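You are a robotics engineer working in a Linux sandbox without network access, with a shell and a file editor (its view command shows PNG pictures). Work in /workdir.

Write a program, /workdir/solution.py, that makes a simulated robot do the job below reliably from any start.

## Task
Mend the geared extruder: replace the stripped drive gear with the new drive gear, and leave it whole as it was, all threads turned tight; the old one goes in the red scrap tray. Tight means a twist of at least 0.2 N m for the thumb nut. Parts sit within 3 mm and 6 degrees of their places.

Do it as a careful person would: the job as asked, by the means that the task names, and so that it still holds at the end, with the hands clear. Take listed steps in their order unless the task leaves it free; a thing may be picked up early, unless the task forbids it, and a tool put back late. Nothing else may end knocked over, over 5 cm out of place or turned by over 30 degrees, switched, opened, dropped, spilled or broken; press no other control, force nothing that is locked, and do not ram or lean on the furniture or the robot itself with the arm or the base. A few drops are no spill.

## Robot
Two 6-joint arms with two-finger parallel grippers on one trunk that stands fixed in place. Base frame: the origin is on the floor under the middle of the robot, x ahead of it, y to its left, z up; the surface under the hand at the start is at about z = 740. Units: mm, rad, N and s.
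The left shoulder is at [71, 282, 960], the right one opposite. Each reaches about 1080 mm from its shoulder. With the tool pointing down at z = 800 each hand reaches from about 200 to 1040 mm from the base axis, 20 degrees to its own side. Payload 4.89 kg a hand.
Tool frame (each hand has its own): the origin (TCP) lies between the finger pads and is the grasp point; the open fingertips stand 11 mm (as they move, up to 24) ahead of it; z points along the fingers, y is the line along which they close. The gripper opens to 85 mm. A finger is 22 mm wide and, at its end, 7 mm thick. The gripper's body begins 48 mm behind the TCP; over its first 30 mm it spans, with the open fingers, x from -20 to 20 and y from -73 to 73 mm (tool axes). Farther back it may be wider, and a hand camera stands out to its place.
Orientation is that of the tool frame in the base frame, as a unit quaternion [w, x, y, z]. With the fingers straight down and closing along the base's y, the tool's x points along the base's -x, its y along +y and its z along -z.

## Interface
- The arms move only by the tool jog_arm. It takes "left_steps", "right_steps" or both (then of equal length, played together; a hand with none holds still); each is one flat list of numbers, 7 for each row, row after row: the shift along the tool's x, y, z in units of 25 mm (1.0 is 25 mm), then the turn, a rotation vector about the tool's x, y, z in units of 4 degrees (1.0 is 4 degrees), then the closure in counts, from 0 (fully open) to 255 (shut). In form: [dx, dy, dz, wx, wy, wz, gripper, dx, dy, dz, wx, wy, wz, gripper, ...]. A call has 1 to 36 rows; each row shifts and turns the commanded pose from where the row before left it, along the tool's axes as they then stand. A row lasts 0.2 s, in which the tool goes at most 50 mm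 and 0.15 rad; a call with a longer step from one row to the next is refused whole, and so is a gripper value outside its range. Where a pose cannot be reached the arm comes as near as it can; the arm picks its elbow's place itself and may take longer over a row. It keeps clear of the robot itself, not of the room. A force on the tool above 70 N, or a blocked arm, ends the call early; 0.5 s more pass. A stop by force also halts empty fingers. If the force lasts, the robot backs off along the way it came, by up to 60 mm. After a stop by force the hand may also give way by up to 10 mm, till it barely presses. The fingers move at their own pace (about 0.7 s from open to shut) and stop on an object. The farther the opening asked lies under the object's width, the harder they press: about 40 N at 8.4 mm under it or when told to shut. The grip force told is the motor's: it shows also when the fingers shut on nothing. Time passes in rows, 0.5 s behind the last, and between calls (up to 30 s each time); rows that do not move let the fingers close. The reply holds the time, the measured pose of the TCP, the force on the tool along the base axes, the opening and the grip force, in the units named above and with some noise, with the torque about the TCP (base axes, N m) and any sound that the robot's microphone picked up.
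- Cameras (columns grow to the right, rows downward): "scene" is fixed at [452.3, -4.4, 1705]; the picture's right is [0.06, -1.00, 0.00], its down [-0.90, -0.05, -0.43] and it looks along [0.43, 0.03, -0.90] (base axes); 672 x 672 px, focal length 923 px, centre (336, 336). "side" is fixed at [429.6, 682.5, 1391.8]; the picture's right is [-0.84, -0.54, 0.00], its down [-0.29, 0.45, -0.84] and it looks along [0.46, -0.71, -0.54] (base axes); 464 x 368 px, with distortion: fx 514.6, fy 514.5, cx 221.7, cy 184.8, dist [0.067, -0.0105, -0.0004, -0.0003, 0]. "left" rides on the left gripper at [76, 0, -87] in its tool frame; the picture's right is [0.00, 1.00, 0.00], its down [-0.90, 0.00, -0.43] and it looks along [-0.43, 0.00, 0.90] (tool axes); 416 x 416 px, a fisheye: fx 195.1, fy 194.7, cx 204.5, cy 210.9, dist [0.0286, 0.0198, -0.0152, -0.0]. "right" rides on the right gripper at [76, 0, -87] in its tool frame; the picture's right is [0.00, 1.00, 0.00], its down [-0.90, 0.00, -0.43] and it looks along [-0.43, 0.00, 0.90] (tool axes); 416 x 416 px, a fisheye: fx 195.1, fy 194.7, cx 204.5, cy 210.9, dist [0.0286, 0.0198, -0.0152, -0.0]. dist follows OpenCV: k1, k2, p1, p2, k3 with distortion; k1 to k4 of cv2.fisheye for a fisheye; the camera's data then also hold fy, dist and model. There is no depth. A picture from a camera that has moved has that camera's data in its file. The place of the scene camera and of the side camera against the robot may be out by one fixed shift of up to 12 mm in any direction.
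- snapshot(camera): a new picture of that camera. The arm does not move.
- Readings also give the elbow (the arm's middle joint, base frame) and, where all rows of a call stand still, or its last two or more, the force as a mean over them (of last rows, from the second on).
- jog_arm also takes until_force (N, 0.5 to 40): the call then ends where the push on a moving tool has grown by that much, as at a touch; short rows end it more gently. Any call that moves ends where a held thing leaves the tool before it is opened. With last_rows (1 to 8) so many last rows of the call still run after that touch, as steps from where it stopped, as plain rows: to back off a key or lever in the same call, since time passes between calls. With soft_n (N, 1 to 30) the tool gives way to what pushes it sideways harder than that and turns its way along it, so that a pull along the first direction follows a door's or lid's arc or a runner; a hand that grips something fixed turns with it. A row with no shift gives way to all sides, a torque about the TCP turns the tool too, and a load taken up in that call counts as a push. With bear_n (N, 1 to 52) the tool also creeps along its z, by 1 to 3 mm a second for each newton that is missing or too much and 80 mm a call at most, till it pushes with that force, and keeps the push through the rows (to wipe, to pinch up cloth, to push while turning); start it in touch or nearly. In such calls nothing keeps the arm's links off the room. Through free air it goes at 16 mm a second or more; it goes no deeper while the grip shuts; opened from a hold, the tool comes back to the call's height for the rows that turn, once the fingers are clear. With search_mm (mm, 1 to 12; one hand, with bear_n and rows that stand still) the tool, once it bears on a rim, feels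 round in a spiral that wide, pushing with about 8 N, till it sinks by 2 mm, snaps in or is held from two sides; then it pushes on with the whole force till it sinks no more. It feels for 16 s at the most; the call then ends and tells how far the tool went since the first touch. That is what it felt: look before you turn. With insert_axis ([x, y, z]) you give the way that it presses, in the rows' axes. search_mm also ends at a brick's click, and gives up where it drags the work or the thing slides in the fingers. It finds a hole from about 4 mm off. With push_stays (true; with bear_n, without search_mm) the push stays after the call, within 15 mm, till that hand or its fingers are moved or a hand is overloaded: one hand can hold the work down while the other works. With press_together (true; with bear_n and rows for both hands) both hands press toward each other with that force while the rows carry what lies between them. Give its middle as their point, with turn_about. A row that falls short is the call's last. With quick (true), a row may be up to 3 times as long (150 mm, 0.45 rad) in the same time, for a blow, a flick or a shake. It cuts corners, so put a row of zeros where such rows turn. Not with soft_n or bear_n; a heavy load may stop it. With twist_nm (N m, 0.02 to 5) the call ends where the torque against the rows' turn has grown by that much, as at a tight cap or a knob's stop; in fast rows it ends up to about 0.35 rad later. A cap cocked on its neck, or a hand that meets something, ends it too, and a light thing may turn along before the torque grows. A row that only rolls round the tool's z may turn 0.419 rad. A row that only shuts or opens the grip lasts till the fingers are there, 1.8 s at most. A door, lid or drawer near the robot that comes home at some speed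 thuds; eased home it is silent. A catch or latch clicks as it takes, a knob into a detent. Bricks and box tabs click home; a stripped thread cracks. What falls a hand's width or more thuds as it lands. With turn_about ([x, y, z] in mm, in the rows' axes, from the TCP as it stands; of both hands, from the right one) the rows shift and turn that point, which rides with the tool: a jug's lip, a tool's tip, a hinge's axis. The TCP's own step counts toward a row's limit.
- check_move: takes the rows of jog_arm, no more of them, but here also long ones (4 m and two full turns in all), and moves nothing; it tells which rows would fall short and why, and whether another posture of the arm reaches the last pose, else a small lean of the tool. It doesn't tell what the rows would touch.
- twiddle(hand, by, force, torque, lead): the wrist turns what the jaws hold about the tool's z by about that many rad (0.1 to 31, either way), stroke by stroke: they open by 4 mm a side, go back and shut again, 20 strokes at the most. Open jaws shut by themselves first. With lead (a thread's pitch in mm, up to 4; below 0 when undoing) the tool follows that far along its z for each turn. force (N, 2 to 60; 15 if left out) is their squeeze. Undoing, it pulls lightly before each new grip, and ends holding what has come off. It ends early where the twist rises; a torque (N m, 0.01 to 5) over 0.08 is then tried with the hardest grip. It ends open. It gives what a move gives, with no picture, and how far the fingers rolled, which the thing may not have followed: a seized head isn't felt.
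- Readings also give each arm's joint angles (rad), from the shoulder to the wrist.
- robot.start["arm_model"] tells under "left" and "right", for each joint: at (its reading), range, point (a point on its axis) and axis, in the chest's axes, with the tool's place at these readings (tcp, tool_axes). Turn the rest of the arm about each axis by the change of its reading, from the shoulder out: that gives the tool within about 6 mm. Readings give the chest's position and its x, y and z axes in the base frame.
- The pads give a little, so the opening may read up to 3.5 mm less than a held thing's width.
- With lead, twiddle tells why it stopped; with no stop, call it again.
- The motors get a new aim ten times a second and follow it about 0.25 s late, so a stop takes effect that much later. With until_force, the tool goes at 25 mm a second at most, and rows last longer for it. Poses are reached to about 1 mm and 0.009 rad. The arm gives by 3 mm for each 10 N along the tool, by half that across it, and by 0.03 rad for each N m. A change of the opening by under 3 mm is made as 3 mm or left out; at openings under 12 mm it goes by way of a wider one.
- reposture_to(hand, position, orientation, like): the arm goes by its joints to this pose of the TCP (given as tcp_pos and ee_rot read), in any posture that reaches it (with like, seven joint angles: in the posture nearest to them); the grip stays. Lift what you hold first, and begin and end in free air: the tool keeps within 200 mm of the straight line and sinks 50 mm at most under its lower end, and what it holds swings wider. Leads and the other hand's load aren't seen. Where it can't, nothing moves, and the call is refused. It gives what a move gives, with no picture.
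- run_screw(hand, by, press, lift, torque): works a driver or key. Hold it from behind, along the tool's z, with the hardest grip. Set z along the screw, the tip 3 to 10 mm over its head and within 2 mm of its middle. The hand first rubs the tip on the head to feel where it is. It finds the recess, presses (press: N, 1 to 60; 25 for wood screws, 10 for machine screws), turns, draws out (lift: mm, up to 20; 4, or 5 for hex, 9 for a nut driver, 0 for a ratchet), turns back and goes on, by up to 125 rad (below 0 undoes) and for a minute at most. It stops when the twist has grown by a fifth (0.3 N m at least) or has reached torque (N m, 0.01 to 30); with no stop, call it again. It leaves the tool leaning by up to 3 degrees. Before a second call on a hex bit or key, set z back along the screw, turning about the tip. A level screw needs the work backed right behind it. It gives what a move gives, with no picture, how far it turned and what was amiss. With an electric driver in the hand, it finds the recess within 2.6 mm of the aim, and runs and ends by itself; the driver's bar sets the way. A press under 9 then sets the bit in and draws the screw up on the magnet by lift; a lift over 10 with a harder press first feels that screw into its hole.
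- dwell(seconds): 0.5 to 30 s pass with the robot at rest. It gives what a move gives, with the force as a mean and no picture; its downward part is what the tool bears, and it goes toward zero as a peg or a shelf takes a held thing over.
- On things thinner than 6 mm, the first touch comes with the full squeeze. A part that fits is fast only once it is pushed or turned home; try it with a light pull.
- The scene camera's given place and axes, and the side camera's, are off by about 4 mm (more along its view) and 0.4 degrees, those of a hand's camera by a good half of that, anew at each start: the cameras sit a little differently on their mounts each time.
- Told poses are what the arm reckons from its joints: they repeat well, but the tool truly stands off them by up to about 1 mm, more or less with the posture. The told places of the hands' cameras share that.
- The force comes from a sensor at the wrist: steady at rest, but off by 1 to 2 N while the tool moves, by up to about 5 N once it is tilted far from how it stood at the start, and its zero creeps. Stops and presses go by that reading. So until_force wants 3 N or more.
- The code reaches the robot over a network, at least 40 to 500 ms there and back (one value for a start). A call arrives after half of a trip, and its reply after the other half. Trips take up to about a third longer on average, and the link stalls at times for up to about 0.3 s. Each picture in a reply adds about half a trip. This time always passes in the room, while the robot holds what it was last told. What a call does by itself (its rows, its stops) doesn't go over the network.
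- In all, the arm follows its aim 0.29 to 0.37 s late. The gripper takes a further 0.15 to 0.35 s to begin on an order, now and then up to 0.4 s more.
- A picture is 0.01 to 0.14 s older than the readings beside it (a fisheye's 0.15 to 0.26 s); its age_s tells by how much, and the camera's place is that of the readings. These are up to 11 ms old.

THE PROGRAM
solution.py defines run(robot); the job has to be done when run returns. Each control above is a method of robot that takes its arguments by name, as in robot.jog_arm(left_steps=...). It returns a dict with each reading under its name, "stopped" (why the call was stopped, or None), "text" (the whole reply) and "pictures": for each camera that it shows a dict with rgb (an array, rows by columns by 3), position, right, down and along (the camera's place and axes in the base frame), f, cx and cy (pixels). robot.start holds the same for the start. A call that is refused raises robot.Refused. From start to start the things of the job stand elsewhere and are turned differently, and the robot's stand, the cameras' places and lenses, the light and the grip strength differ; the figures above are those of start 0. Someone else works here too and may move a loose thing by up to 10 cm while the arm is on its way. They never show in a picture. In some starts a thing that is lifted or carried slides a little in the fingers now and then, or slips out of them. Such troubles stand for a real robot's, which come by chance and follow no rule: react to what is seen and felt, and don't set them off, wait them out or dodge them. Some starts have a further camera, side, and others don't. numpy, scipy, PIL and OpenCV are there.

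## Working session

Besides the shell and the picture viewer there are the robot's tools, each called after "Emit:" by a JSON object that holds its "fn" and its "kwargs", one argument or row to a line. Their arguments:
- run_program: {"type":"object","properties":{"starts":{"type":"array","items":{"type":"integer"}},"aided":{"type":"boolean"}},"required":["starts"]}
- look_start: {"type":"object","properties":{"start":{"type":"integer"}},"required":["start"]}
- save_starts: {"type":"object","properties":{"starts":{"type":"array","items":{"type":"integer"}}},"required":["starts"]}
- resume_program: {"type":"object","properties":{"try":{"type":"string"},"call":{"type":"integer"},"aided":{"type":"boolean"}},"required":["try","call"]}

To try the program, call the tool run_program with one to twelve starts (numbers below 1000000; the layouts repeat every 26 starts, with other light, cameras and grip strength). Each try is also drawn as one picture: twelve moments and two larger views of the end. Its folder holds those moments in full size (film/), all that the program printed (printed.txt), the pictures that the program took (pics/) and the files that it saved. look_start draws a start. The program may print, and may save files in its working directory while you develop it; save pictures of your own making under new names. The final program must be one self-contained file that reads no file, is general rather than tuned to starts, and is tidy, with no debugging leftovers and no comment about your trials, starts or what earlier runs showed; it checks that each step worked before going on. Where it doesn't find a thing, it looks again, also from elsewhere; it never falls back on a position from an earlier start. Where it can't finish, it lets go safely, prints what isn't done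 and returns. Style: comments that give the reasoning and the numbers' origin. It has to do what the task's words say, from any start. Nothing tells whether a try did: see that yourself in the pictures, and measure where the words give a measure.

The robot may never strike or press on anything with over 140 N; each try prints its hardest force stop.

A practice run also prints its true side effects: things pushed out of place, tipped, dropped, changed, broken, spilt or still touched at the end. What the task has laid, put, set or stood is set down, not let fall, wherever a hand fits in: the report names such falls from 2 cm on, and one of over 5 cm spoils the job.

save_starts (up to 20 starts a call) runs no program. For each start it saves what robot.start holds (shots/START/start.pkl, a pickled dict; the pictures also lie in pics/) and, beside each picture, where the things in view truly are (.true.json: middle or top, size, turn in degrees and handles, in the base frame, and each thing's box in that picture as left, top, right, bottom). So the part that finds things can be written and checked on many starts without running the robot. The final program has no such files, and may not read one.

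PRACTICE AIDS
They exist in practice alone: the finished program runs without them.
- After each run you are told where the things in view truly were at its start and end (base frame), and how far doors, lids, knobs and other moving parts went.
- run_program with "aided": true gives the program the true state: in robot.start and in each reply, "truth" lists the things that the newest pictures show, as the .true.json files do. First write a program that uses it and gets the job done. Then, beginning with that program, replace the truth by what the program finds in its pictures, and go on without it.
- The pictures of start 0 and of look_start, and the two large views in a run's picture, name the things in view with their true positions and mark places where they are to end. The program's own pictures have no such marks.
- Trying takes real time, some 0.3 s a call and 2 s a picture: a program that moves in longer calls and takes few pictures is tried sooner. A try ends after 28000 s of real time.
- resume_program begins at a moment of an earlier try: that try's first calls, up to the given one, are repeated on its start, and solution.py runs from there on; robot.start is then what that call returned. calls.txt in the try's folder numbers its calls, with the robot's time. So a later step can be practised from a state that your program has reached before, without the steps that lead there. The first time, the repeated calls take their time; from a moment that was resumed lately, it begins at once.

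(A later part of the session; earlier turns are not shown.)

Emit:
{"fn": "run_program", "kwargs": {
  "starts": [27,28,30,31,32,33,34,35,36,38,39,40],
  "aided": true
}}

```text
start 27: the program ran to its end; ended at 740 s after 311 calls; force stops 0; side effects: none; picture: runs/012_start27/film.png
truly, at the start (base frame, mm): extruder body middle [872.0, 123.0, 791.0], turned -10.0 degrees; motor pinion middle [839.0, 131.0, 800.0], turned -10.0 degrees; new drive gear middle [817.0, -27.0, 753.0], turned -60.0 degrees; gear guard middle [872.0, 126.0, 823.0], turned -10.0 degrees; thumb nut middle [815.0, 135.0, 834.0], turned -10.0 degrees; thumb nut middle [929.0, 116.0, 834.0], turned -10.0 degrees; feed knob middle [872.0, 126.0, 839.0], turned -10.0 degrees; stripped drive gear middle [872.0, 126.0, 803.0], turned -2.0 degrees; red scrap tray top [776.0, -173.0, 744.0], turned 167.0 degrees; scrap tray middle [776.0, -173.0, 754.0], turned 167.0 degrees
truly, at the end (base frame, mm): extruder body middle [870.0, 122.0, 791.0], turned -9.0 degrees; motor pinion middle [837.0, 130.0, 800.0], turned -16.0 degrees; new drive gear middle [870.0, 125.0, 803.0], turned 105.0 degrees; gear guard middle [870.0, 125.0, 823.0], turned -10.0 degrees; thumb nut middle [813.0, 134.0, 834.0], turned 34.0 degrees; thumb nut middle [928.0, 115.0, 834.0], turned -15.0 degrees; feed knob middle [870.0, 124.0, 839.0], turned -10.0 degrees; stripped drive gear middle [777.0, -173.0, 757.0], turned -171.0 degrees; red scrap tray top [776.0, -173.0, 744.0], turned 167.0 degrees; scrap tray middle [776.0, -173.0, 754.0], turned 167.0 degrees
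The new gear is in, the extruder is whole and in its place, and the old gear is in the tray.

start 28: the program ran to its end; ended at 781 s after 329 calls; force stops 0; side effects: none; picture: runs/012_start28/film.png
truly, at the start (base frame, mm): extruder body middle [738.0, 126.0, 791.0], turned -69.0 degrees; motor pinion middle [728.0, 159.0, 800.0], turned -69.0 degrees; new drive gear middle [891.0, -25.0, 753.0], turned 115.0 degrees; gear guard middle [740.0, 127.0, 823.0], turned -69.0 degrees; thumb nut middle [719.0, 181.0, 834.0], turned -69.0 degrees; thumb nut middle [761.0, 73.0, 834.0], turned -69.0 degrees; feed knob middle [740.0, 127.0, 839.0], turned -69.0 degrees; stripped drive gear middle [740.0, 127.0, 803.0], turned -61.0 degrees; red scrap tray top [884.0, -240.0, 744.0], turned -90.0 degrees
truly, at the end (base frame, mm): extruder body middle [741.0, 126.0, 791.0], turned -69.0 degrees; motor pinion middle [731.0, 158.0, 800.0], turned -68.0 degrees; new drive gear middle [743.0, 127.0, 803.0], turned -135.0 degrees; gear guard middle [743.0, 127.0, 823.0], turned -69.0 degrees; thumb nut middle [722.0, 181.0, 834.0], turned -25.0 degrees; thumb nut middle [764.0, 73.0, 834.0], turned -73.0 degrees; feed knob middle [743.0, 127.0, 839.0], turned -69.0 degrees; stripped drive gear middle [887.0, -239.0, 757.0], turned -173.0 degrees; red scrap tray top [884.0, -240.0, 744.0], turned -90.0 degrees; scrap tray middle [884.0, -240.0, 754.0], turned -90.0 degrees
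The new gear is in, the extruder is whole and in its place, and the old gear is in the tray.

start 30: the program ran to its end; ended at 809 s after 319 calls; force stops 0; side effects: none; picture: runs/012_start30/film.png
truly, at the start (base frame, mm): extruder body middle [821.0, 116.0, 791.0], turned -67.0 degrees; motor pinion middle [810.0, 148.0, 800.0], turned -67.0 degrees; new drive gear middle [818.0, -39.0, 753.0], turned 59.0 degrees; gear guard middle [823.0, 117.0, 823.0], turned -67.0 degrees; thumb nut middle [800.0, 170.0, 834.0], turned -67.0 degrees; thumb nut middle [846.0, 64.0, 834.0], turned -67.0 degrees; feed knob middle [823.0, 117.0, 839.0], turned -67.0 degrees; stripped drive gear middle [823.0, 117.0, 803.0], turned -59.0 degrees; red scrap tray top [786.0, -195.0, 744.0], turned 45.0 degrees; scrap tray middle [786.0, -195.0, 754.0], turned 45.0 degrees
truly, at the end (base frame, mm): extruder body middle [818.0, 117.0, 791.0], turned -67.0 degrees; motor pinion middle [807.0, 149.0, 800.0], turned -103.0 degrees; new drive gear middle [820.0, 118.0, 803.0], turned 179.0 degrees; gear guard middle [820.0, 119.0, 823.0], turned -67.0 degrees; thumb nut middle [797.0, 171.0, 834.0], turned -33.0 degrees; thumb nut middle [843.0, 65.0, 834.0], turned -73.0 degrees; feed knob middle [820.0, 118.0, 839.0], turned -66.0 degrees; stripped drive gear middle [786.0, -194.0, 757.0], turned -172.0 degrees; red scrap tray top [786.0, -195.0, 744.0], turned 45.0 degrees; scrap tray middle [786.0, -195.0, 754.0], turned 45.0 degrees
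The new gear is in, the extruder is whole and in its place, and the old gear is in the tray.

start 31: the program ran to its end; ended at 899 s after 313 calls; force stops 0; side effects: none; picture: runs/012_start31/film.png
truly, at the start (base frame, mm): extruder body middle [776.0, 132.0, 791.0], turned -41.0 degrees; motor pinion middle [753.0, 156.0, 800.0], turned -41.0 degrees; new drive gear middle [695.0, -104.0, 753.0], turned -164.0 degrees; gear guard middle [778.0, 134.0, 823.0], turned -41.0 degrees; thumb nut middle [734.0, 172.0, 834.0], turned -41.0 degrees; thumb nut middle [822.0, 95.0, 834.0], turned -41.0 degrees; feed knob middle [778.0, 134.0, 839.0], turned -41.0 degrees; stripped drive gear middle [778.0, 134.0, 803.0], turned -34.0 degrees; red scrap tray top [879.0, -51.0, 744.0], turned 88.0 degrees; scrap tray middle [879.0, -51.0, 754.0], turned 88.0 degrees
truly, at the end (base frame, mm): extruder body middle [778.0, 131.0, 791.0], turned -41.0 degrees; motor pinion middle [755.0, 155.0, 800.0], turned -77.0 degrees; new drive gear middle [780.0, 133.0, 803.0], turned -20.0 degrees; gear guard middle [781.0, 133.0, 823.0], turned -41.0 degrees; thumb nut middle [737.0, 171.0, 834.0], turned -4.0 degrees; thumb nut middle [824.0, 95.0, 834.0], turned -48.0 degrees; feed knob middle [780.0, 133.0, 839.0], turned -48.0 degrees; stripped drive gear middle [882.0, -49.0, 757.0], turned -172.0 degrees; red scrap tray top [879.0, -51.0, 744.0], turned 88.0 degrees
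The new gear is in, the extruder is whole and in its place, and the old gear is in the tray.

start 32: the program ran to its end; ended at 816 s after 330 calls; force stops 0; side effects: none; picture: runs/012_start32/film.png
truly, at the start (base frame, mm): extruder body middle [883.0, 166.0, 791.0], turned -141.0 degrees; motor pinion middle [911.0, 186.0, 800.0], turned -141.0 degrees; new drive gear middle [837.0, 16.0, 753.0], turned -10.0 degrees; gear guard middle [884.0, 164.0, 823.0], turned -141.0 degrees; thumb nut middle [929.0, 201.0, 834.0], turned -141.0 degrees; thumb nut middle [839.0, 128.0, 834.0], turned -141.0 degrees; feed knob middle [884.0, 164.0, 839.0], turned -141.0 degrees; stripped drive gear middle [884.0, 164.0, 803.0], turned -133.0 degrees; red scrap tray top [884.0, -190.0, 744.0], turned -90.0 degrees
truly, at the end (base frame, mm): extruder body middle [882.0, 167.0, 791.0], turned -141.0 degrees; motor pinion middle [910.0, 186.0, 800.0], turned -134.0 degrees; new drive gear middle [884.0, 165.0, 803.0], turned 27.0 degrees; gear guard middle [883.0, 165.0, 823.0], turned 39.0 degrees; thumb nut middle [928.0, 202.0, 834.0], turned -98.0 degrees; thumb nut middle [839.0, 128.0, 834.0], turned -145.0 degrees; feed knob middle [884.0, 165.0, 839.0], turned -140.0 degrees; stripped drive gear middle [886.0, -189.0, 757.0], turned -170.0 degrees; red scrap tray top [884.0, -190.0, 744.0], turned -90.0 degrees; scrap tray middle [884.0, -190.0, 754.0], turned -90.0 degrees
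Trying to fit the guard: the gear guard has slipped out of the fingers.
The new gear is in, the extruder is whole and in its place, and the old gear is in the tray.

start 33: the program ran to its end; ended at 804 s after 320 calls; force stops 0; side effects: none; picture: runs/012_start33/film.png
truly, at the start (base frame, mm): extruder body middle [724.0, 101.0, 791.0], turned -171.0 degrees; motor pinion middle [758.0, 104.0, 800.0], turned -171.0 degrees; new drive gear middle [862.0, 77.0, 753.0], turned -64.0 degrees; gear guard middle [725.0, 98.0, 823.0], turned -171.0 degrees; thumb nut middle [782.0, 107.0, 834.0], turned -171.0 degrees; thumb nut middle [667.0, 90.0, 834.0], turned -171.0 degrees; feed knob middle [725.0, 98.0, 839.0], turned -171.0 degrees; stripped drive gear middle [725.0, 98.0, 803.0], turned -164.0 degrees; red scrap tray top [843.0, -132.0, 744.0], turned 4.0 degrees
truly, at the end (base frame, mm): extruder body middle [720.0, 103.0, 791.0], turned -172.0 degrees; motor pinion middle [754.0, 105.0, 800.0], turned -171.0 degrees; new drive gear middle [720.0, 100.0, 803.0], turned -58.0 degrees; gear guard middle [721.0, 100.0, 823.0], turned -172.0 degrees; thumb nut middle [778.0, 109.0, 834.0], turned -130.0 degrees; thumb nut middle [663.0, 92.0, 834.0], turned -178.0 degrees; feed knob middle [720.0, 100.0, 839.0], turned -172.0 degrees; stripped drive gear middle [844.0, -133.0, 757.0], turned -172.0 degrees; red scrap tray top [843.0, -132.0, 744.0], turned 4.0 degrees; scrap tray middle [843.0, -132.0, 754.0], turned 4.0 degrees
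The new gear is in, the extruder is whole and in its place, and the old gear is in the tray.

start 34: the program ran to its end; ended at 806 s after 319 calls; force stops 0; side effects: none; picture: runs/012_start34/film.png
truly, at the start (base frame, mm): extruder body middle [848.0, 99.0, 791.0], turned -101.0 degrees; motor pinion middle [858.0, 132.0, 800.0], turned -101.0 degrees; new drive gear middle [950.0, -57.0, 753.0], turned -17.0 degrees; gear guard middle [851.0, 99.0, 823.0], turned -101.0 degrees; thumb nut middle [862.0, 156.0, 834.0], turned -101.0 degrees; thumb nut middle [839.0, 42.0, 834.0], turned -101.0 degrees; feed knob middle [851.0, 99.0, 839.0], turned -101.0 degrees; stripped drive gear middle [851.0, 99.0, 803.0], turned -94.0 degrees; red scrap tray top [934.0, -190.0, 744.0], turned -90.0 degrees
truly, at the end (base frame, mm): extruder body middle [849.0, 100.0, 791.0], turned -101.0 degrees; motor pinion middle [857.0, 133.0, 800.0], turned -101.0 degrees; new drive gear middle [851.0, 99.0, 803.0], turned 58.0 degrees; gear guard middle [852.0, 99.0, 823.0], turned -101.0 degrees; thumb nut middle [862.0, 156.0, 834.0], turned -56.0 degrees; thumb nut middle [840.0, 42.0, 834.0], turned -106.0 degrees; feed knob middle [851.0, 99.0, 839.0], turned -101.0 degrees; stripped drive gear middle [936.0, -190.0, 757.0], turned -171.0 degrees; red scrap tray top [934.0, -190.0, 744.0], turned -90.0 degrees
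The new gear is in, the extruder is whole and in its place, and the old gear is in the tray.

start 35: the program ran to its end; ended at 860 s after 339 calls; force stops 0; side effects: none; picture: runs/012_start35/film.png
truly, at the start (base frame, mm): extruder body middle [795.0, 157.0, 791.0], turned -96.0 degrees; motor pinion middle [802.0, 191.0, 800.0], turned -96.0 degrees; new drive gear middle [884.0, 310.0, 753.0], turned 57.0 degrees; gear guard middle [798.0, 157.0, 823.0], turned -96.0 degrees; thumb nut middle [804.0, 215.0, 834.0], turned -96.0 degrees; thumb nut middle [791.0, 99.0, 834.0], turned -96.0 degrees; feed knob middle [798.0, 157.0, 839.0], turned -96.0 degrees; stripped drive gear middle [798.0, 157.0, 803.0], turned -89.0 degrees; red scrap tray top [880.0, -163.0, 744.0], turned -143.0 degrees
truly, at the end (base frame, mm): extruder body middle [797.0, 157.0, 791.0], turned -95.0 degrees; motor pinion middle [802.0, 191.0, 800.0], turned -117.0 degrees; new drive gear middle [799.0, 157.0, 803.0], turned 147.0 degrees; gear guard middle [799.0, 157.0, 823.0], turned -96.0 degrees; thumb nut middle [805.0, 215.0, 834.0], turned -40.0 degrees; thumb nut middle [794.0, 99.0, 834.0], turned -105.0 degrees; feed knob middle [799.0, 157.0, 839.0], turned -95.0 degrees; stripped drive gear middle [881.0, -162.0, 757.0], turned -169.0 degrees; red scrap tray top [880.0, -163.0, 744.0], turned -143.0 degrees
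Trying to lay the new gear ready: the new drive gear has slipped out of the fingers.
Trying to undo the left nut: the thumb nut has slipped out of the fingers.
The new gear is in, the extruder is whole and in its place, and the old gear is in the tray.

start 36: the program ran to its end; ended at 775 s after 310 calls; force stops 0; side effects: none; picture: runs/012_start36/film.png
truly, at the start (base frame, mm): extruder body middle [830.0, 57.0, 791.0], turned -99.0 degrees; motor pinion middle [838.0, 90.0, 800.0], turned -99.0 degrees; new drive gear middle [733.0, -125.0, 753.0], turned 23.0 degrees; gear guard middle [832.0, 57.0, 823.0], turned -99.0 degrees; thumb nut middle [842.0, 114.0, 834.0], turned -99.0 degrees; thumb nut middle [823.0, 0.0, 834.0], turned -99.0 degrees; feed knob middle [832.0, 57.0, 839.0], turned -99.0 degrees; stripped drive gear middle [832.0, 57.0, 803.0], turned -92.0 degrees; red scrap tray top [884.0, -240.0, 744.0], turned -90.0 degrees; scrap tray middle [884.0, -240.0, 754.0], turned -90.0 degrees
truly, at the end (base frame, mm): extruder body middle [831.0, 57.0, 791.0], turned -99.0 degrees; motor pinion middle [839.0, 90.0, 800.0], turned -98.0 degrees; new drive gear middle [833.0, 57.0, 803.0], turned 103.0 degrees; gear guard middle [833.0, 57.0, 823.0], turned -99.0 degrees; thumb nut middle [843.0, 114.0, 834.0], turned -56.0 degrees; thumb nut middle [824.0, 0.0, 834.0], turned -109.0 degrees; feed knob middle [833.0, 57.0, 839.0], turned -99.0 degrees; stripped drive gear middle [886.0, -240.0, 757.0], turned -173.0 degrees; red scrap tray top [884.0, -240.0, 744.0], turned -90.0 degrees; scrap tray middle [884.0, -240.0, 754.0], turned -90.0 degrees
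The new gear is in, the extruder is whole and in its place, and the old gear is in the tray.

start 38: the program ran to its end; ended at 727 s after 313 calls; force stops 0; side effects: none; picture: runs/012_start38/film.png
truly, at the start (base frame, mm): extruder body middle [875.0, 40.0, 791.0], turned -127.0 degrees; motor pinion middle [897.0, 66.0, 800.0], turned -127.0 degrees; new drive gear middle [914.0, -202.0, 753.0], turned -1.0 degrees; gear guard middle [877.0, 38.0, 823.0], turned -127.0 degrees; thumb nut middle [912.0, 85.0, 834.0], turned -127.0 degrees; thumb nut middle [842.0, -8.0, 834.0], turned -127.0 degrees; feed knob middle [877.0, 38.0, 839.0], turned -127.0 degrees; stripped drive gear middle [877.0, 38.0, 803.0], turned -120.0 degrees; red scrap tray top [761.0, -196.0, 744.0], turned -27.0 degrees; scrap tray middle [761.0, -196.0, 754.0], turned -27.0 degrees
truly, at the end (base frame, mm): extruder body middle [876.0, 43.0, 791.0], turned -127.0 degrees; motor pinion middle [898.0, 68.0, 800.0], turned -147.0 degrees; new drive gear middle [878.0, 41.0, 803.0], turned 52.0 degrees; gear guard middle [878.0, 42.0, 823.0], turned -127.0 degrees; thumb nut middle [913.0, 88.0, 834.0], turned -86.0 degrees; thumb nut middle [843.0, -5.0, 834.0], turned -134.0 degrees; feed knob middle [878.0, 41.0, 839.0], turned -140.0 degrees; stripped drive gear middle [763.0, -195.0, 757.0], turned -172.0 degrees; red scrap tray top [761.0, -196.0, 744.0], turned -27.0 degrees; scrap tray middle [761.0, -196.0, 754.0], turned -27.0 degrees
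The new gear is in, the extruder is whole and in its place, and the old gear is in the tray.

start 39: the program ran to its end; ended at 830 s after 323 calls; force stops 0; side effects: none; picture: runs/012_start39/film.png
truly, at the start (base frame, mm): extruder body middle [897.0, 196.0, 791.0], turned -43.0 degrees; motor pinion middle [874.0, 221.0, 800.0], turned -43.0 degrees; new drive gear middle [672.0, 93.0, 753.0], turned 99.0 degrees; gear guard middle [899.0, 197.0, 823.0], turned -43.0 degrees; thumb nut middle [857.0, 237.0, 834.0], turned -43.0 degrees; thumb nut middle [942.0, 158.0, 834.0], turned -43.0 degrees; feed knob middle [899.0, 197.0, 839.0], turned -43.0 degrees; stripped drive gear middle [899.0, 197.0, 803.0], turned -35.0 degrees; red scrap tray top [914.0, -82.0, 744.0], turned -3.0 degrees
truly, at the end (base frame, mm): extruder body middle [898.0, 195.0, 791.0], turned -42.0 degrees; motor pinion middle [875.0, 220.0, 800.0], turned -55.0 degrees; new drive gear middle [900.0, 197.0, 803.0], turned -72.0 degrees; gear guard middle [900.0, 197.0, 823.0], turned -43.0 degrees; thumb nut middle [857.0, 236.0, 834.0], turned -8.0 degrees; thumb nut middle [943.0, 158.0, 834.0], turned -47.0 degrees; feed knob middle [900.0, 197.0, 839.0], turned -42.0 degrees; stripped drive gear middle [915.0, -82.0, 757.0], turned -172.0 degrees; red scrap tray top [914.0, -82.0, 744.0], turned -3.0 degrees
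The new gear is in, the extruder is whole and in its place, and the old gear is in the tray.

start 40: the program ran to its end; ended at 733 s after 305 calls; force stops 0; side effects: none; picture: runs/012_start40/film.png
truly, at the start (base frame, mm): extruder body middle [815.0, 193.0, 791.0], turned -98.0 degrees; motor pinion middle [823.0, 226.0, 800.0], turned -98.0 degrees; new drive gear middle [809.0, 10.0, 753.0], turned -140.0 degrees; gear guard middle [818.0, 193.0, 823.0], turned -98.0 degrees; thumb nut middle [826.0, 250.0, 834.0], turned -98.0 degrees; thumb nut middle [809.0, 135.0, 834.0], turned -98.0 degrees; feed knob middle [818.0, 193.0, 839.0], turned -98.0 degrees; stripped drive gear middle [818.0, 193.0, 803.0], turned -91.0 degrees; red scrap tray top [725.0, -149.0, 744.0], turned -38.0 degrees; scrap tray middle [725.0, -149.0, 754.0], turned -38.0 degrees
truly, at the end (base frame, mm): extruder body middle [810.0, 195.0, 791.0], turned -98.0 degrees; motor pinion middle [817.0, 228.0, 800.0], turned -100.0 degrees; new drive gear middle [813.0, 195.0, 803.0], turned -59.0 degrees; gear guard middle [813.0, 196.0, 823.0], turned -98.0 degrees; thumb nut middle [821.0, 252.0, 834.0], turned -58.0 degrees; thumb nut middle [804.0, 138.0, 834.0], turned -104.0 degrees; feed knob middle [813.0, 195.0, 839.0], turned -79.0 degrees; stripped drive gear middle [725.0, -148.0, 757.0], turned -172.0 degrees; red scrap tray top [725.0, -149.0, 744.0], turned -38.0 degrees; scrap tray middle [725.0, -149.0, 754.0], turned -38.0 degrees
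The new gear is in, the extruder is whole and in its place, and the old gear is in the tray.
```

```bash
cd /workdir; for s in 32 35; do for n in $(grep -n '!!!!! Trying' runs/012_start$s/log.txt | cut -d: -f1); do echo "### $s"; sed -n "$((n-4)),$((n))p" runs/012_start$s/log.txt | cut -c1-200; sed -n "$n,\$p" runs/012_start$s/log.txt | grep SNAP | head -1 | cut -c1-330; done; done; for s in 31 38 40; do echo "### $s"; sed -n '/===== press on the knob/,/===== put/p' runs/012_start$s/log.txt | grep -E "slide_on|press_knob" | grep -v SNAP | cut -c1-260; done
```

```text
### 32
156 t400 r feel<reach_for<take r8 735.7,-107.4,764.1 y90 e -0.6,-0.3,-1.3 0.2,0.2,0.1 F 0.6,-0.3,-0.1 Mz-0.01 w60.0/0 oF -1.0,3.6,-2.2 
157 t402 r set_jaws<grip<take r2 735.7,-107.4,764.3 y90 e -0.6,-0.3,-1.1 0.2,0.2,0.1 F 0.5,-0.2,0.4 Mz0.00 w40.1/38 oF -0.3,3.5,-2.1 
158 t404 r move<travel<take r5 735.9,-107.5,801.8 y90 e -0.4,-0.4,-0.8 0.2,0.2,0.1 F 0.5,-0.5,-0.9 Mz-0.02 w40.1/39 oF -0.2,2.9,-2.3 
159 t405 r move<travel<slide_on r13 700.3,-79.7,846.7 y90 e 125.3,-101.0,-37.6 -0.4,-0.1,0.0 F 0.7,-0.2,-0.4 Mz-0.03 w14.9/2 oF -0.2,3.0,-2.5 stopped in row 4 (right hand): the held thing left the too
!!!!! Trying to fit the guard: the gear guard has slipped out of the fingers.
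168 SNAP right look<find<find_missing real1473 body(572,21,791 y-90 t0) pinion(574,55,800 y-83 t0) new(574,21,803 y78 t0) guard(730,-105,744 y-89 t0) nut(720,151,747 y-29 t0) nut(660,-108,747 y-75 t0) knob(660,151,749 y-90 t0) stripped(886,-189,757 y-170 t0) tray(884,-190,754 y-90 t0)
### 35
30 t65 l feel<reach_for<take r8 882.9,312.4,779.3 y-0 e 0.3,-0.1,0.2 0.1,0.1,0.0 F -0.1,0.8,0.8 Mz0.00 w40.0/0 oF -0.1,0.0,0.2 
31 t67 l set_jaws<grip<take r2 882.9,312.4,779.2 y-0 e 0.3,-0.1,0.1 0.1,0.1,0.0 F -0.3,1.0,0.9 Mz0.00 w19.6/44 oF 0.0,-0.2,0.2 
32 t69 l move<travel<take r5 882.8,312.6,817.3 y-0 e 0.2,0.1,-0.0 0.1,0.1,0.0 F 0.5,0.8,0.1 Mz-0.03 w19.6/44 oF -0.2,-0.1,0.5 
33 t72 l move<travel<lay_down r19 723.2,-12.9,816.9 y-0 e 48.4,99.2,-0.3 0.0,-0.1,-0.0 F 0.6,0.9,0.8 Mz0.00 w0.0/36 oF -0.3,0.2,0.2 stopped in row 14 (left hand): the held thing left the tool; 
!!!!! Trying to lay the new gear ready: the new drive gear has slipped out of the fingers.
40 SNAP right look<find<find_missing real85 body(573,18,791 y-90 t0) pinion(575,52,800 y-90 t0) new(756,52,753 y70 t0) guard(575,18,823 y-90 t0) nut(575,76,834 y-90 t0) nut(575,-40,834 y-90 t0) knob(575,18,839 y-90 t0) stripped(575,17,803 y-83 t0) tray(880,-163,754 y-143 t0)
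### 35
82 t218 l unwind<unscrew<take r7 576.3,79.0,872.8 y0 e 0.9,0.8,-0.6 0.3,0.1,0.2 F 0.4,0.0,0.1 Mz0.02 w27.2/44 oF 1.1,3.1,3.8 
83 t219 l move<travel<take r4 576.3,79.4,885.7 y0 e 0.9,1.2,-0.6 0.3,0.1,0.3 F 0.6,0.8,0.0 Mz0.01 w27.2/44 oF 1.5,3.1,3.0 
84 t222 l move<travel<lay_down r12 720.9,151.7,804.4 y-0 e 0.2,0.9,0.2 0.1,0.0,0.0 F -0.2,0.9,0.4 Mz0.00 w27.2/44 oF 1.5,2.8,3.3 
85 t225 l feel<lay_down<park r12 721.8,150.8,777.1 y-0 e 1.3,0.9,19.1 0.1,0.0,0.0 F -0.1,0.8,1.3 Mz0.01 w0.0/35 oF 0.5,1.2,2.1 stopped in row 10 (left hand): the held thing left the tool; 
!!!!! Trying to undo the left nut: the thumb nut has slipped out of the fingers.
94 SNAP left look<find<find_missing real668 body(573,18,791 y-90 t0) pinion(576,52,800 y-90 t0) new(756,52,753 y70 t0) guard(576,18,823 y-90 t0) nut(722,152,747 y-18 t0) nut(576,-40,834 y-90 t0) knob(661,150,749 y-89 t0) stripped(576,18,803 y-82 t0) tray(880,-163,754 y-143 t0)
### 31
278 t807 l move<travel<slide_on r11 579.7,20.9,885.5 y1 e 0.6,-0.7,-0.0 -0.3,-0.0,0.4 F 0.3,0.2,-0.5 Mz0.00 w30.0/44 oF 1.6,-0.8,-1.3 
280 t810 l move<slide_on<install r2 579.8,21.9,873.9 y1 e 0.4,0.2,0.4 0.1,-0.1,0.6 F -0.1,-0.1,-0.3 Mz0.03 w30.0/44 oF 2.0,-1.1,-1.6 
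281 t811 l move<settle<slide_on r2 579.8,20.8,873.0 y0 e 0.8,-0.6,-0.1 0.2,-0.2,0.7 F -0.2,0.1,0.0 Mz0.02 w30.0/44 oF 2.8,-0.9,-1.3 
282 t813 l move<settle<slide_on r2 579.3,21.8,874.0 y-0 e 0.7,-0.5,0.4 0.0,0.2,0.3 F 0.0,-0.3,-0.6 Mz0.02 w30.0/44 oF 1.8,-0.7,-1.4 
283 t815 l feel<slide_on<install r7 579.3,21.8,867.3 y-0 e 0.7,-0.5,13.2 0.0,0.2,0.3 F -0.5,-0.4,0.2 Mz0.03 w30.0/44 oF 1.6,-0.5,-1.5 stopped in row 5 (left hand): TOUCH; 
284 t833 l slide_on<install<att2 r2 581.3,18.7,856.6 y-0 e 2.7,-3.6,-10.7 0.5,0.2,0.4 F -8.0,10.1,10.4 Mz-0.01 w30.0/44 oF 7.8,-6.4,-1.6 the left tool went since the first touch: [2.0, -2.7, 0.1]
285 t835 l feel<slide_on<install r1 581.4,18.7,856.5 y-0 e 0.1,0.0,2.0 0.0,0.0,0.0 F -9.1,10.2,14.5 Mz0.00 w30.0/43 oF 8.1,-6.5,-1.4 
286 t837 l set_jaws<withdraw<slide_on r2 581.7,16.1,851.0 y-0 e 0.4,-2.6,-3.5 -0.3,-0.1,0.0 F -0.2,-0.2,-0.1 Mz0.02 w43.6/0 oF 2.5,-1.1,-1.4 
288 t841 l set_jaws<press_knob<install r2 582.1,16.1,878.2 y-0 e 0.0,0.0,-0.1 0.0,0.0,0.0 F -0.1,0.4,-0.6 Mz0.00 w0.0/36 oF 1.4,-0.9,-1.2 
289 t842 l move<settle<press_knob r2 579.3,22.1,886.1 y0 e 0.0,0.4,-0.0 -0.3,-0.1,0.1 F 0.2,-0.6,-0.8 Mz0.00 w0.0/35 oF 2.1,-0.9,-1.4 
290 t845 l feel<press_knob<install r5 579.4,22.0,872.9 y0 e 0.1,0.3,4.8 -0.2,-0.1,0.1 F -0.2,0.1,1.0 Mz0.03 w0.0/34 oF 2.4,-1.4,-1.1 stopped in row 5 (left hand): TOUCH; 
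291 t847 l press_knob<install<att2 r8 579.3,22.1,871.4 y0 e 0.0,0.4,-1.5 -0.3,-0.3,0.1 F -10.0,6.1,49.1 Mz-0.01 w0.0/34 oF 6.8,-0.3,-1.0 heard: snap
292 t849 l move<press_knob<install r2 579.5,21.8,871.5 y0 e 0.2,0.1,-4.5 0.1,0.0,0.1 F -5.3,4.2,38.4 Mz0.00 w0.0/34 oF 5.2,-3.0,-1.2 
293 t850 l feel<press_knob<install r4 579.6,21.7,871.8 y0 e 0.1,-0.1,8.3 -0.0,-0.0,0.1 F 0.8,-0.1,1.2 Mz0.01 w0.0/35 oF -0.5,-0.6,-1.1 stopped in row 3 (left hand): TOUCH; 
294 t852 l move<travel<press_knob r4 579.1,20.8,883.4 y0 e -0.4,-1.0,-0.6 0.2,0.3,0.0 F -0.2,-0.4,-0.8 Mz0.00 w0.0/36 oF 1.7,0.4,-0.8 
### 38
279 t666 l move<travel<slide_on r11 577.3,18.0,885.3 y0 e 0.5,-0.2,-0.5 -0.0,0.0,0.1 F -0.3,-0.4,-1.0 Mz-0.01 w29.9/37 oF 2.7,-3.2,-0.1 
281 t668 l move<slide_on<install r2 576.4,17.8,874.0 y0 e -0.2,-0.1,0.2 0.1,0.0,0.3 F -0.1,-0.7,-0.5 Mz0.00 w29.2/37 oF 3.0,-3.4,-0.3 
282 t669 l move<settle<slide_on r2 577.2,18.5,872.7 y0 e 0.5,0.4,-0.9 0.1,0.0,0.7 F -0.3,-0.3,-0.4 Mz0.01 w29.2/37 oF 2.1,-2.9,0.5 
283 t670 l feel<slide_on<install r6 577.1,18.0,867.4 y0 e 0.4,-0.1,11.7 0.1,0.0,0.7 F 0.0,-1.4,0.1 Mz0.01 w29.2/36 oF 2.7,-2.6,-0.5 stopped in row 5 (left hand): TOUCH; 
284 t674 l slide_on<install<att2 r2 576.7,17.7,856.4 y-0 e -0.0,-0.4,-11.0 -0.0,-0.2,0.1 F -1.3,-0.9,0.0 Mz0.01 w29.2/37 oF 4.0,-2.1,-0.1 the left tool went since the first touch: [-0.3, -0.3, -10.8] | stopped in row 2 (left hand): it sank and bears again, or 
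285 t674 l feel<slide_on<install r1 576.7,17.7,856.3 y-0 e 0.0,0.0,1.5 0.0,0.0,0.0 F -1.7,0.1,4.2 Mz-0.01 w29.2/37 oF 3.8,-3.0,-0.1 
286 t676 l set_jaws<withdraw<slide_on r2 576.7,17.7,856.4 y-0 e 0.0,0.0,1.6 0.0,0.0,0.0 F -0.8,-0.7,-0.4 Mz0.00 w43.2/0 oF 3.1,-2.8,-0.4 
288 t679 l set_jaws<press_knob<install r2 576.7,17.6,882.0 y-0 e 0.0,-0.1,-0.2 0.0,0.0,0.0 F -0.6,0.3,-0.7 Mz0.00 w0.0/27 oF 3.5,-2.7,0.0 
289 t680 l move<settle<press_knob r2 576.4,17.6,886.1 y-0 e -0.2,-0.4,-0.1 -0.2,-0.2,-0.2 F -0.6,0.0,-0.7 Mz-0.02 w0.0/27 oF 2.9,-3.1,-0.1 
290 t682 l feel<press_knob<install r5 576.4,17.5,872.9 y-0 e -0.2,-0.5,4.7 -0.2,-0.2,-0.2 F -0.2,0.2,0.6 Mz0.01 w0.0/27 oF 3.4,-3.2,-0.3 stopped in row 5 (left hand): TOUCH; 
291 t684 l press_knob<install<att2 r8 576.5,17.5,871.4 y0 e -0.1,-0.5,-1.5 0.1,-0.2,0.2 F -10.8,7.1,51.0 Mz-0.02 w0.0/26 oF 7.1,-2.5,0.0 heard: snap
292 t686 l move<press_knob<install r2 577.7,17.4,871.5 y-0 e 1.1,-0.5,-4.5 -0.3,-0.1,-0.2 F -5.0,1.4,40.0 Mz0.01 w0.0/27 oF 6.4,-4.0,-0.2 
293 t687 l feel<press_knob<install r4 577.8,17.5,871.8 y-0 e 0.1,0.1,8.3 -0.0,-0.1,0.0 F 1.2,-2.5,3.3 Mz0.02 w0.0/27 oF 2.8,-3.3,0.0 stopped in row 3 (left hand): TOUCH; 
294 t688 l move<travel<press_knob r4 576.9,18.5,883.4 y-0 e -0.8,1.1,-0.6 0.3,0.2,-0.0 F -0.5,-0.7,-0.3 Mz-0.01 w0.0/28 oF 2.5,-2.0,-0.2 
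### 40
271 t670 l move<travel<slide_on r11 572.5,21.2,885.9 y0 e 1.9,-0.3,-0.0 0.0,-0.1,0.5 F 0.2,0.0,-0.5 Mz0.00 w30.1/44 oF 6.0,0.4,3.7 
273 t672 l move<slide_on<install r2 571.1,22.0,874.0 y1 e 1.7,0.0,0.1 0.0,-0.1,0.9 F 0.3,-0.2,-0.3 Mz0.01 w30.1/45 oF 5.8,-0.1,3.6 
274 t673 l move<settle<slide_on r2 569.5,21.3,874.0 y0 e 1.7,-0.6,0.2 0.0,-0.2,0.8 F 0.2,-0.3,-0.7 Mz0.01 w30.1/44 oF 6.2,0.3,3.7 
275 t674 l feel<slide_on<install r7 568.8,21.6,867.9 y0 e 1.0,-0.3,13.2 0.0,-0.1,0.8 F -0.3,-1.1,0.2 Mz0.00 w30.1/45 oF 5.8,0.5,3.6 stopped in row 5 (left hand): TOUCH; 
276 t678 l slide_on<install<att2 r2 568.8,21.7,856.8 y0 e 1.0,-0.2,-11.1 0.0,-0.5,0.8 F 0.0,0.1,0.8 Mz0.00 w29.5/45 oF 5.7,0.6,4.4 the left tool went since the first touch: [-0.1, 0.0, -11.3] | stopped in row 2 (left hand): it sank and bears again, or is held 
277 t679 l feel<slide_on<install r1 569.0,21.6,856.7 y0 e 0.2,-0.1,1.8 0.0,0.0,0.0 F 0.0,0.2,4.6 Mz0.00 w29.5/45 oF 5.9,0.1,3.7 
278 t681 l set_jaws<withdraw<slide_on r2 568.9,21.6,856.8 y0 e 0.1,-0.1,1.9 0.0,0.0,0.0 F 0.3,-0.1,-0.2 Mz0.01 w43.2/0 oF 4.5,-0.5,3.9 
280 t685 l set_jaws<press_knob<install r2 569.1,21.5,881.9 y0 e 0.3,-0.2,-0.2 0.0,0.0,0.0 F 0.1,-0.2,-0.8 Mz-0.02 w0.0/27 oF 6.0,0.5,3.6 
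281 t686 l move<settle<press_knob r2 569.1,21.3,886.1 y0 e 0.4,-0.8,-0.1 -0.2,-0.0,-0.1 F -0.1,-0.2,-0.4 Mz-0.03 w0.0/26 oF 6.1,1.1,4.4 
282 t688 l feel<press_knob<install r5 569.1,21.5,872.6 y0 e 0.4,-0.6,4.4 -0.2,-0.0,-0.1 F 0.2,-0.2,1.4 Mz0.00 w0.0/26 oF 4.9,0.0,3.5 stopped in row 5 (left hand): TOUCH; 
283 t690 l press_knob<install<att2 r8 569.0,21.3,871.4 y0 e 0.3,-0.8,-1.2 -0.2,-0.3,-0.1 F -9.1,3.7,49.8 Mz0.00 w0.0/35 oF 10.4,-0.2,3.4 heard: snap
284 t691 l move<press_knob<install r2 569.3,21.2,871.4 y0 e 0.3,-0.7,-4.6 -0.1,-0.0,-0.1 F -7.0,2.3,38.2 Mz0.02 w0.0/35 oF 9.9,0.0,3.5 
285 t692 l feel<press_knob<install r4 569.9,21.5,871.5 y0 e 0.6,0.3,8.1 0.0,0.0,0.0 F 1.1,-2.0,2.9 Mz0.02 w0.0/35 oF 4.0,-1.4,3.8 stopped in row 3 (left hand): TOUCH; 
286 t694 l move<travel<press_knob r4 569.4,22.4,882.9 y0 e 0.1,1.2,-1.1 0.5,0.1,-0.1 F -0.3,-0.1,-0.7 Mz-0.02 w0.0/26 oF 5.4,-0.1,3.1 
```

```bash
cd /workdir; for d in runs/012_start*; do echo -n "${d#*start}: "; grep -E "tighten<|=====.*tighten" $d/log.txt | awk '{ if ($1=="=====") printf "\n    "; else {for(i=1;i<=NF;i++) {if ($i ~ /^Mz/) printf "%s ", substr($i,3); if ($i ~ /^w[0-9.]+\//) w=$i} } } END {print w}'; done
```

```text
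27: 
    0.01 0.01 0.08 0.20 0.22 0.32 0.35 0.45 
    0.00 0.04 0.18 0.30 0.32 0.37 w26.8/45
28: 
    0.02 -0.02 0.11 0.16 0.17 0.23 0.23 0.28 0.23 0.18 0.16 0.34 0.41 0.45 
    0.01 0.00 0.15 0.14 0.17 0.26 0.32 0.35 w27.1/43
30: 
    0.03 0.05 0.17 0.20 0.20 0.28 0.34 0.39 
    -0.04 -0.03 0.06 0.03 0.14 0.18 0.19 0.32 0.35 w27.2/42
31: 
    0.00 -0.01 0.10 0.18 0.15 0.30 0.25 0.38 
    0.02 0.00 0.10 0.23 0.23 0.30 0.29 0.45 w26.8/44
32: 
    -0.02 -0.05 0.09 0.11 0.20 0.26 0.36 0.42 
    0.00 0.06 0.12 0.21 0.29 0.23 0.32 0.41 w27.1/39
33: 
    0.00 -0.03 0.13 0.15 0.21 0.18 0.28 0.33 0.38 
    -0.01 -0.02 0.09 0.21 0.20 0.27 0.34 0.39 w27.2/41
34: 
    0.02 0.00 0.15 0.13 0.21 0.30 0.32 0.35 
    -0.04 -0.01 0.11 0.21 0.31 0.29 w26.7/47
35: 
    -0.01 0.05 0.14 0.19 0.24 0.24 0.24 0.36 0.42 
    0.00 0.02 0.07 0.13 0.12 0.19 0.21 0.27 0.31 0.38 w26.4/44
36: 
    -0.01 0.06 0.18 0.15 0.27 0.21 0.35 0.33 
    -0.01 -0.05 0.16 0.17 0.27 0.30 0.32 w27.2/41
38: 
    0.02 0.05 0.13 0.21 0.27 0.29 0.28 0.32 0.35 0.32 
    0.00 0.01 0.17 0.16 0.17 0.34 0.32 0.34 w27.4/37
39: 
    -0.02 -0.06 0.07 0.13 0.14 0.26 0.28 0.29 0.30 
    0.02 -0.01 0.12 0.25 0.15 0.27 0.27 0.35 0.39 w27.2/43
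40: 
    -0.02 0.04 0.15 0.15 0.24 0.29 0.26 0.38 
    -0.02 -0.06 0.12 0.14 0.18 0.26 0.32 0.37 w27.2/45
```

```bash
cd /workdir; ls; ls dev; cat dev/build.sh; wc -l dev/p*.py
```

```text
dev
pics
runs
shots
solution.py
start0
build.sh
cam.py
dbg.py
ed.py
explore_last.py
final.py
lay.py
mock.py
mocks.sh
mont.py
p1.py
p2.py
p3.py
reach.py
recs.py
tf.py
tf2.py
tf3.py
tf4.py
tstart.py
tv.py
v1
xlib.py
#!/bin/bash
cd /workdir
cat dev/p1.py dev/p2.py dev/p3.py > dev/final.py
if [ "$1" = final ]; then cp dev/final.py solution.py; else cat dev/final.py dev/dbg.py > solution.py; [ -n "$2" ] && echo "STOP_AT='$2'" >> solution.py; fi
python -m pyflakes dev/final.py 2>/dev/null; python -c "import ast;ast.parse(open('solution.py').read())"; wc -l dev/final.py
  399 dev/p1.py
  193 dev/p2.py
  695 dev/p3.py
 1287 total
```

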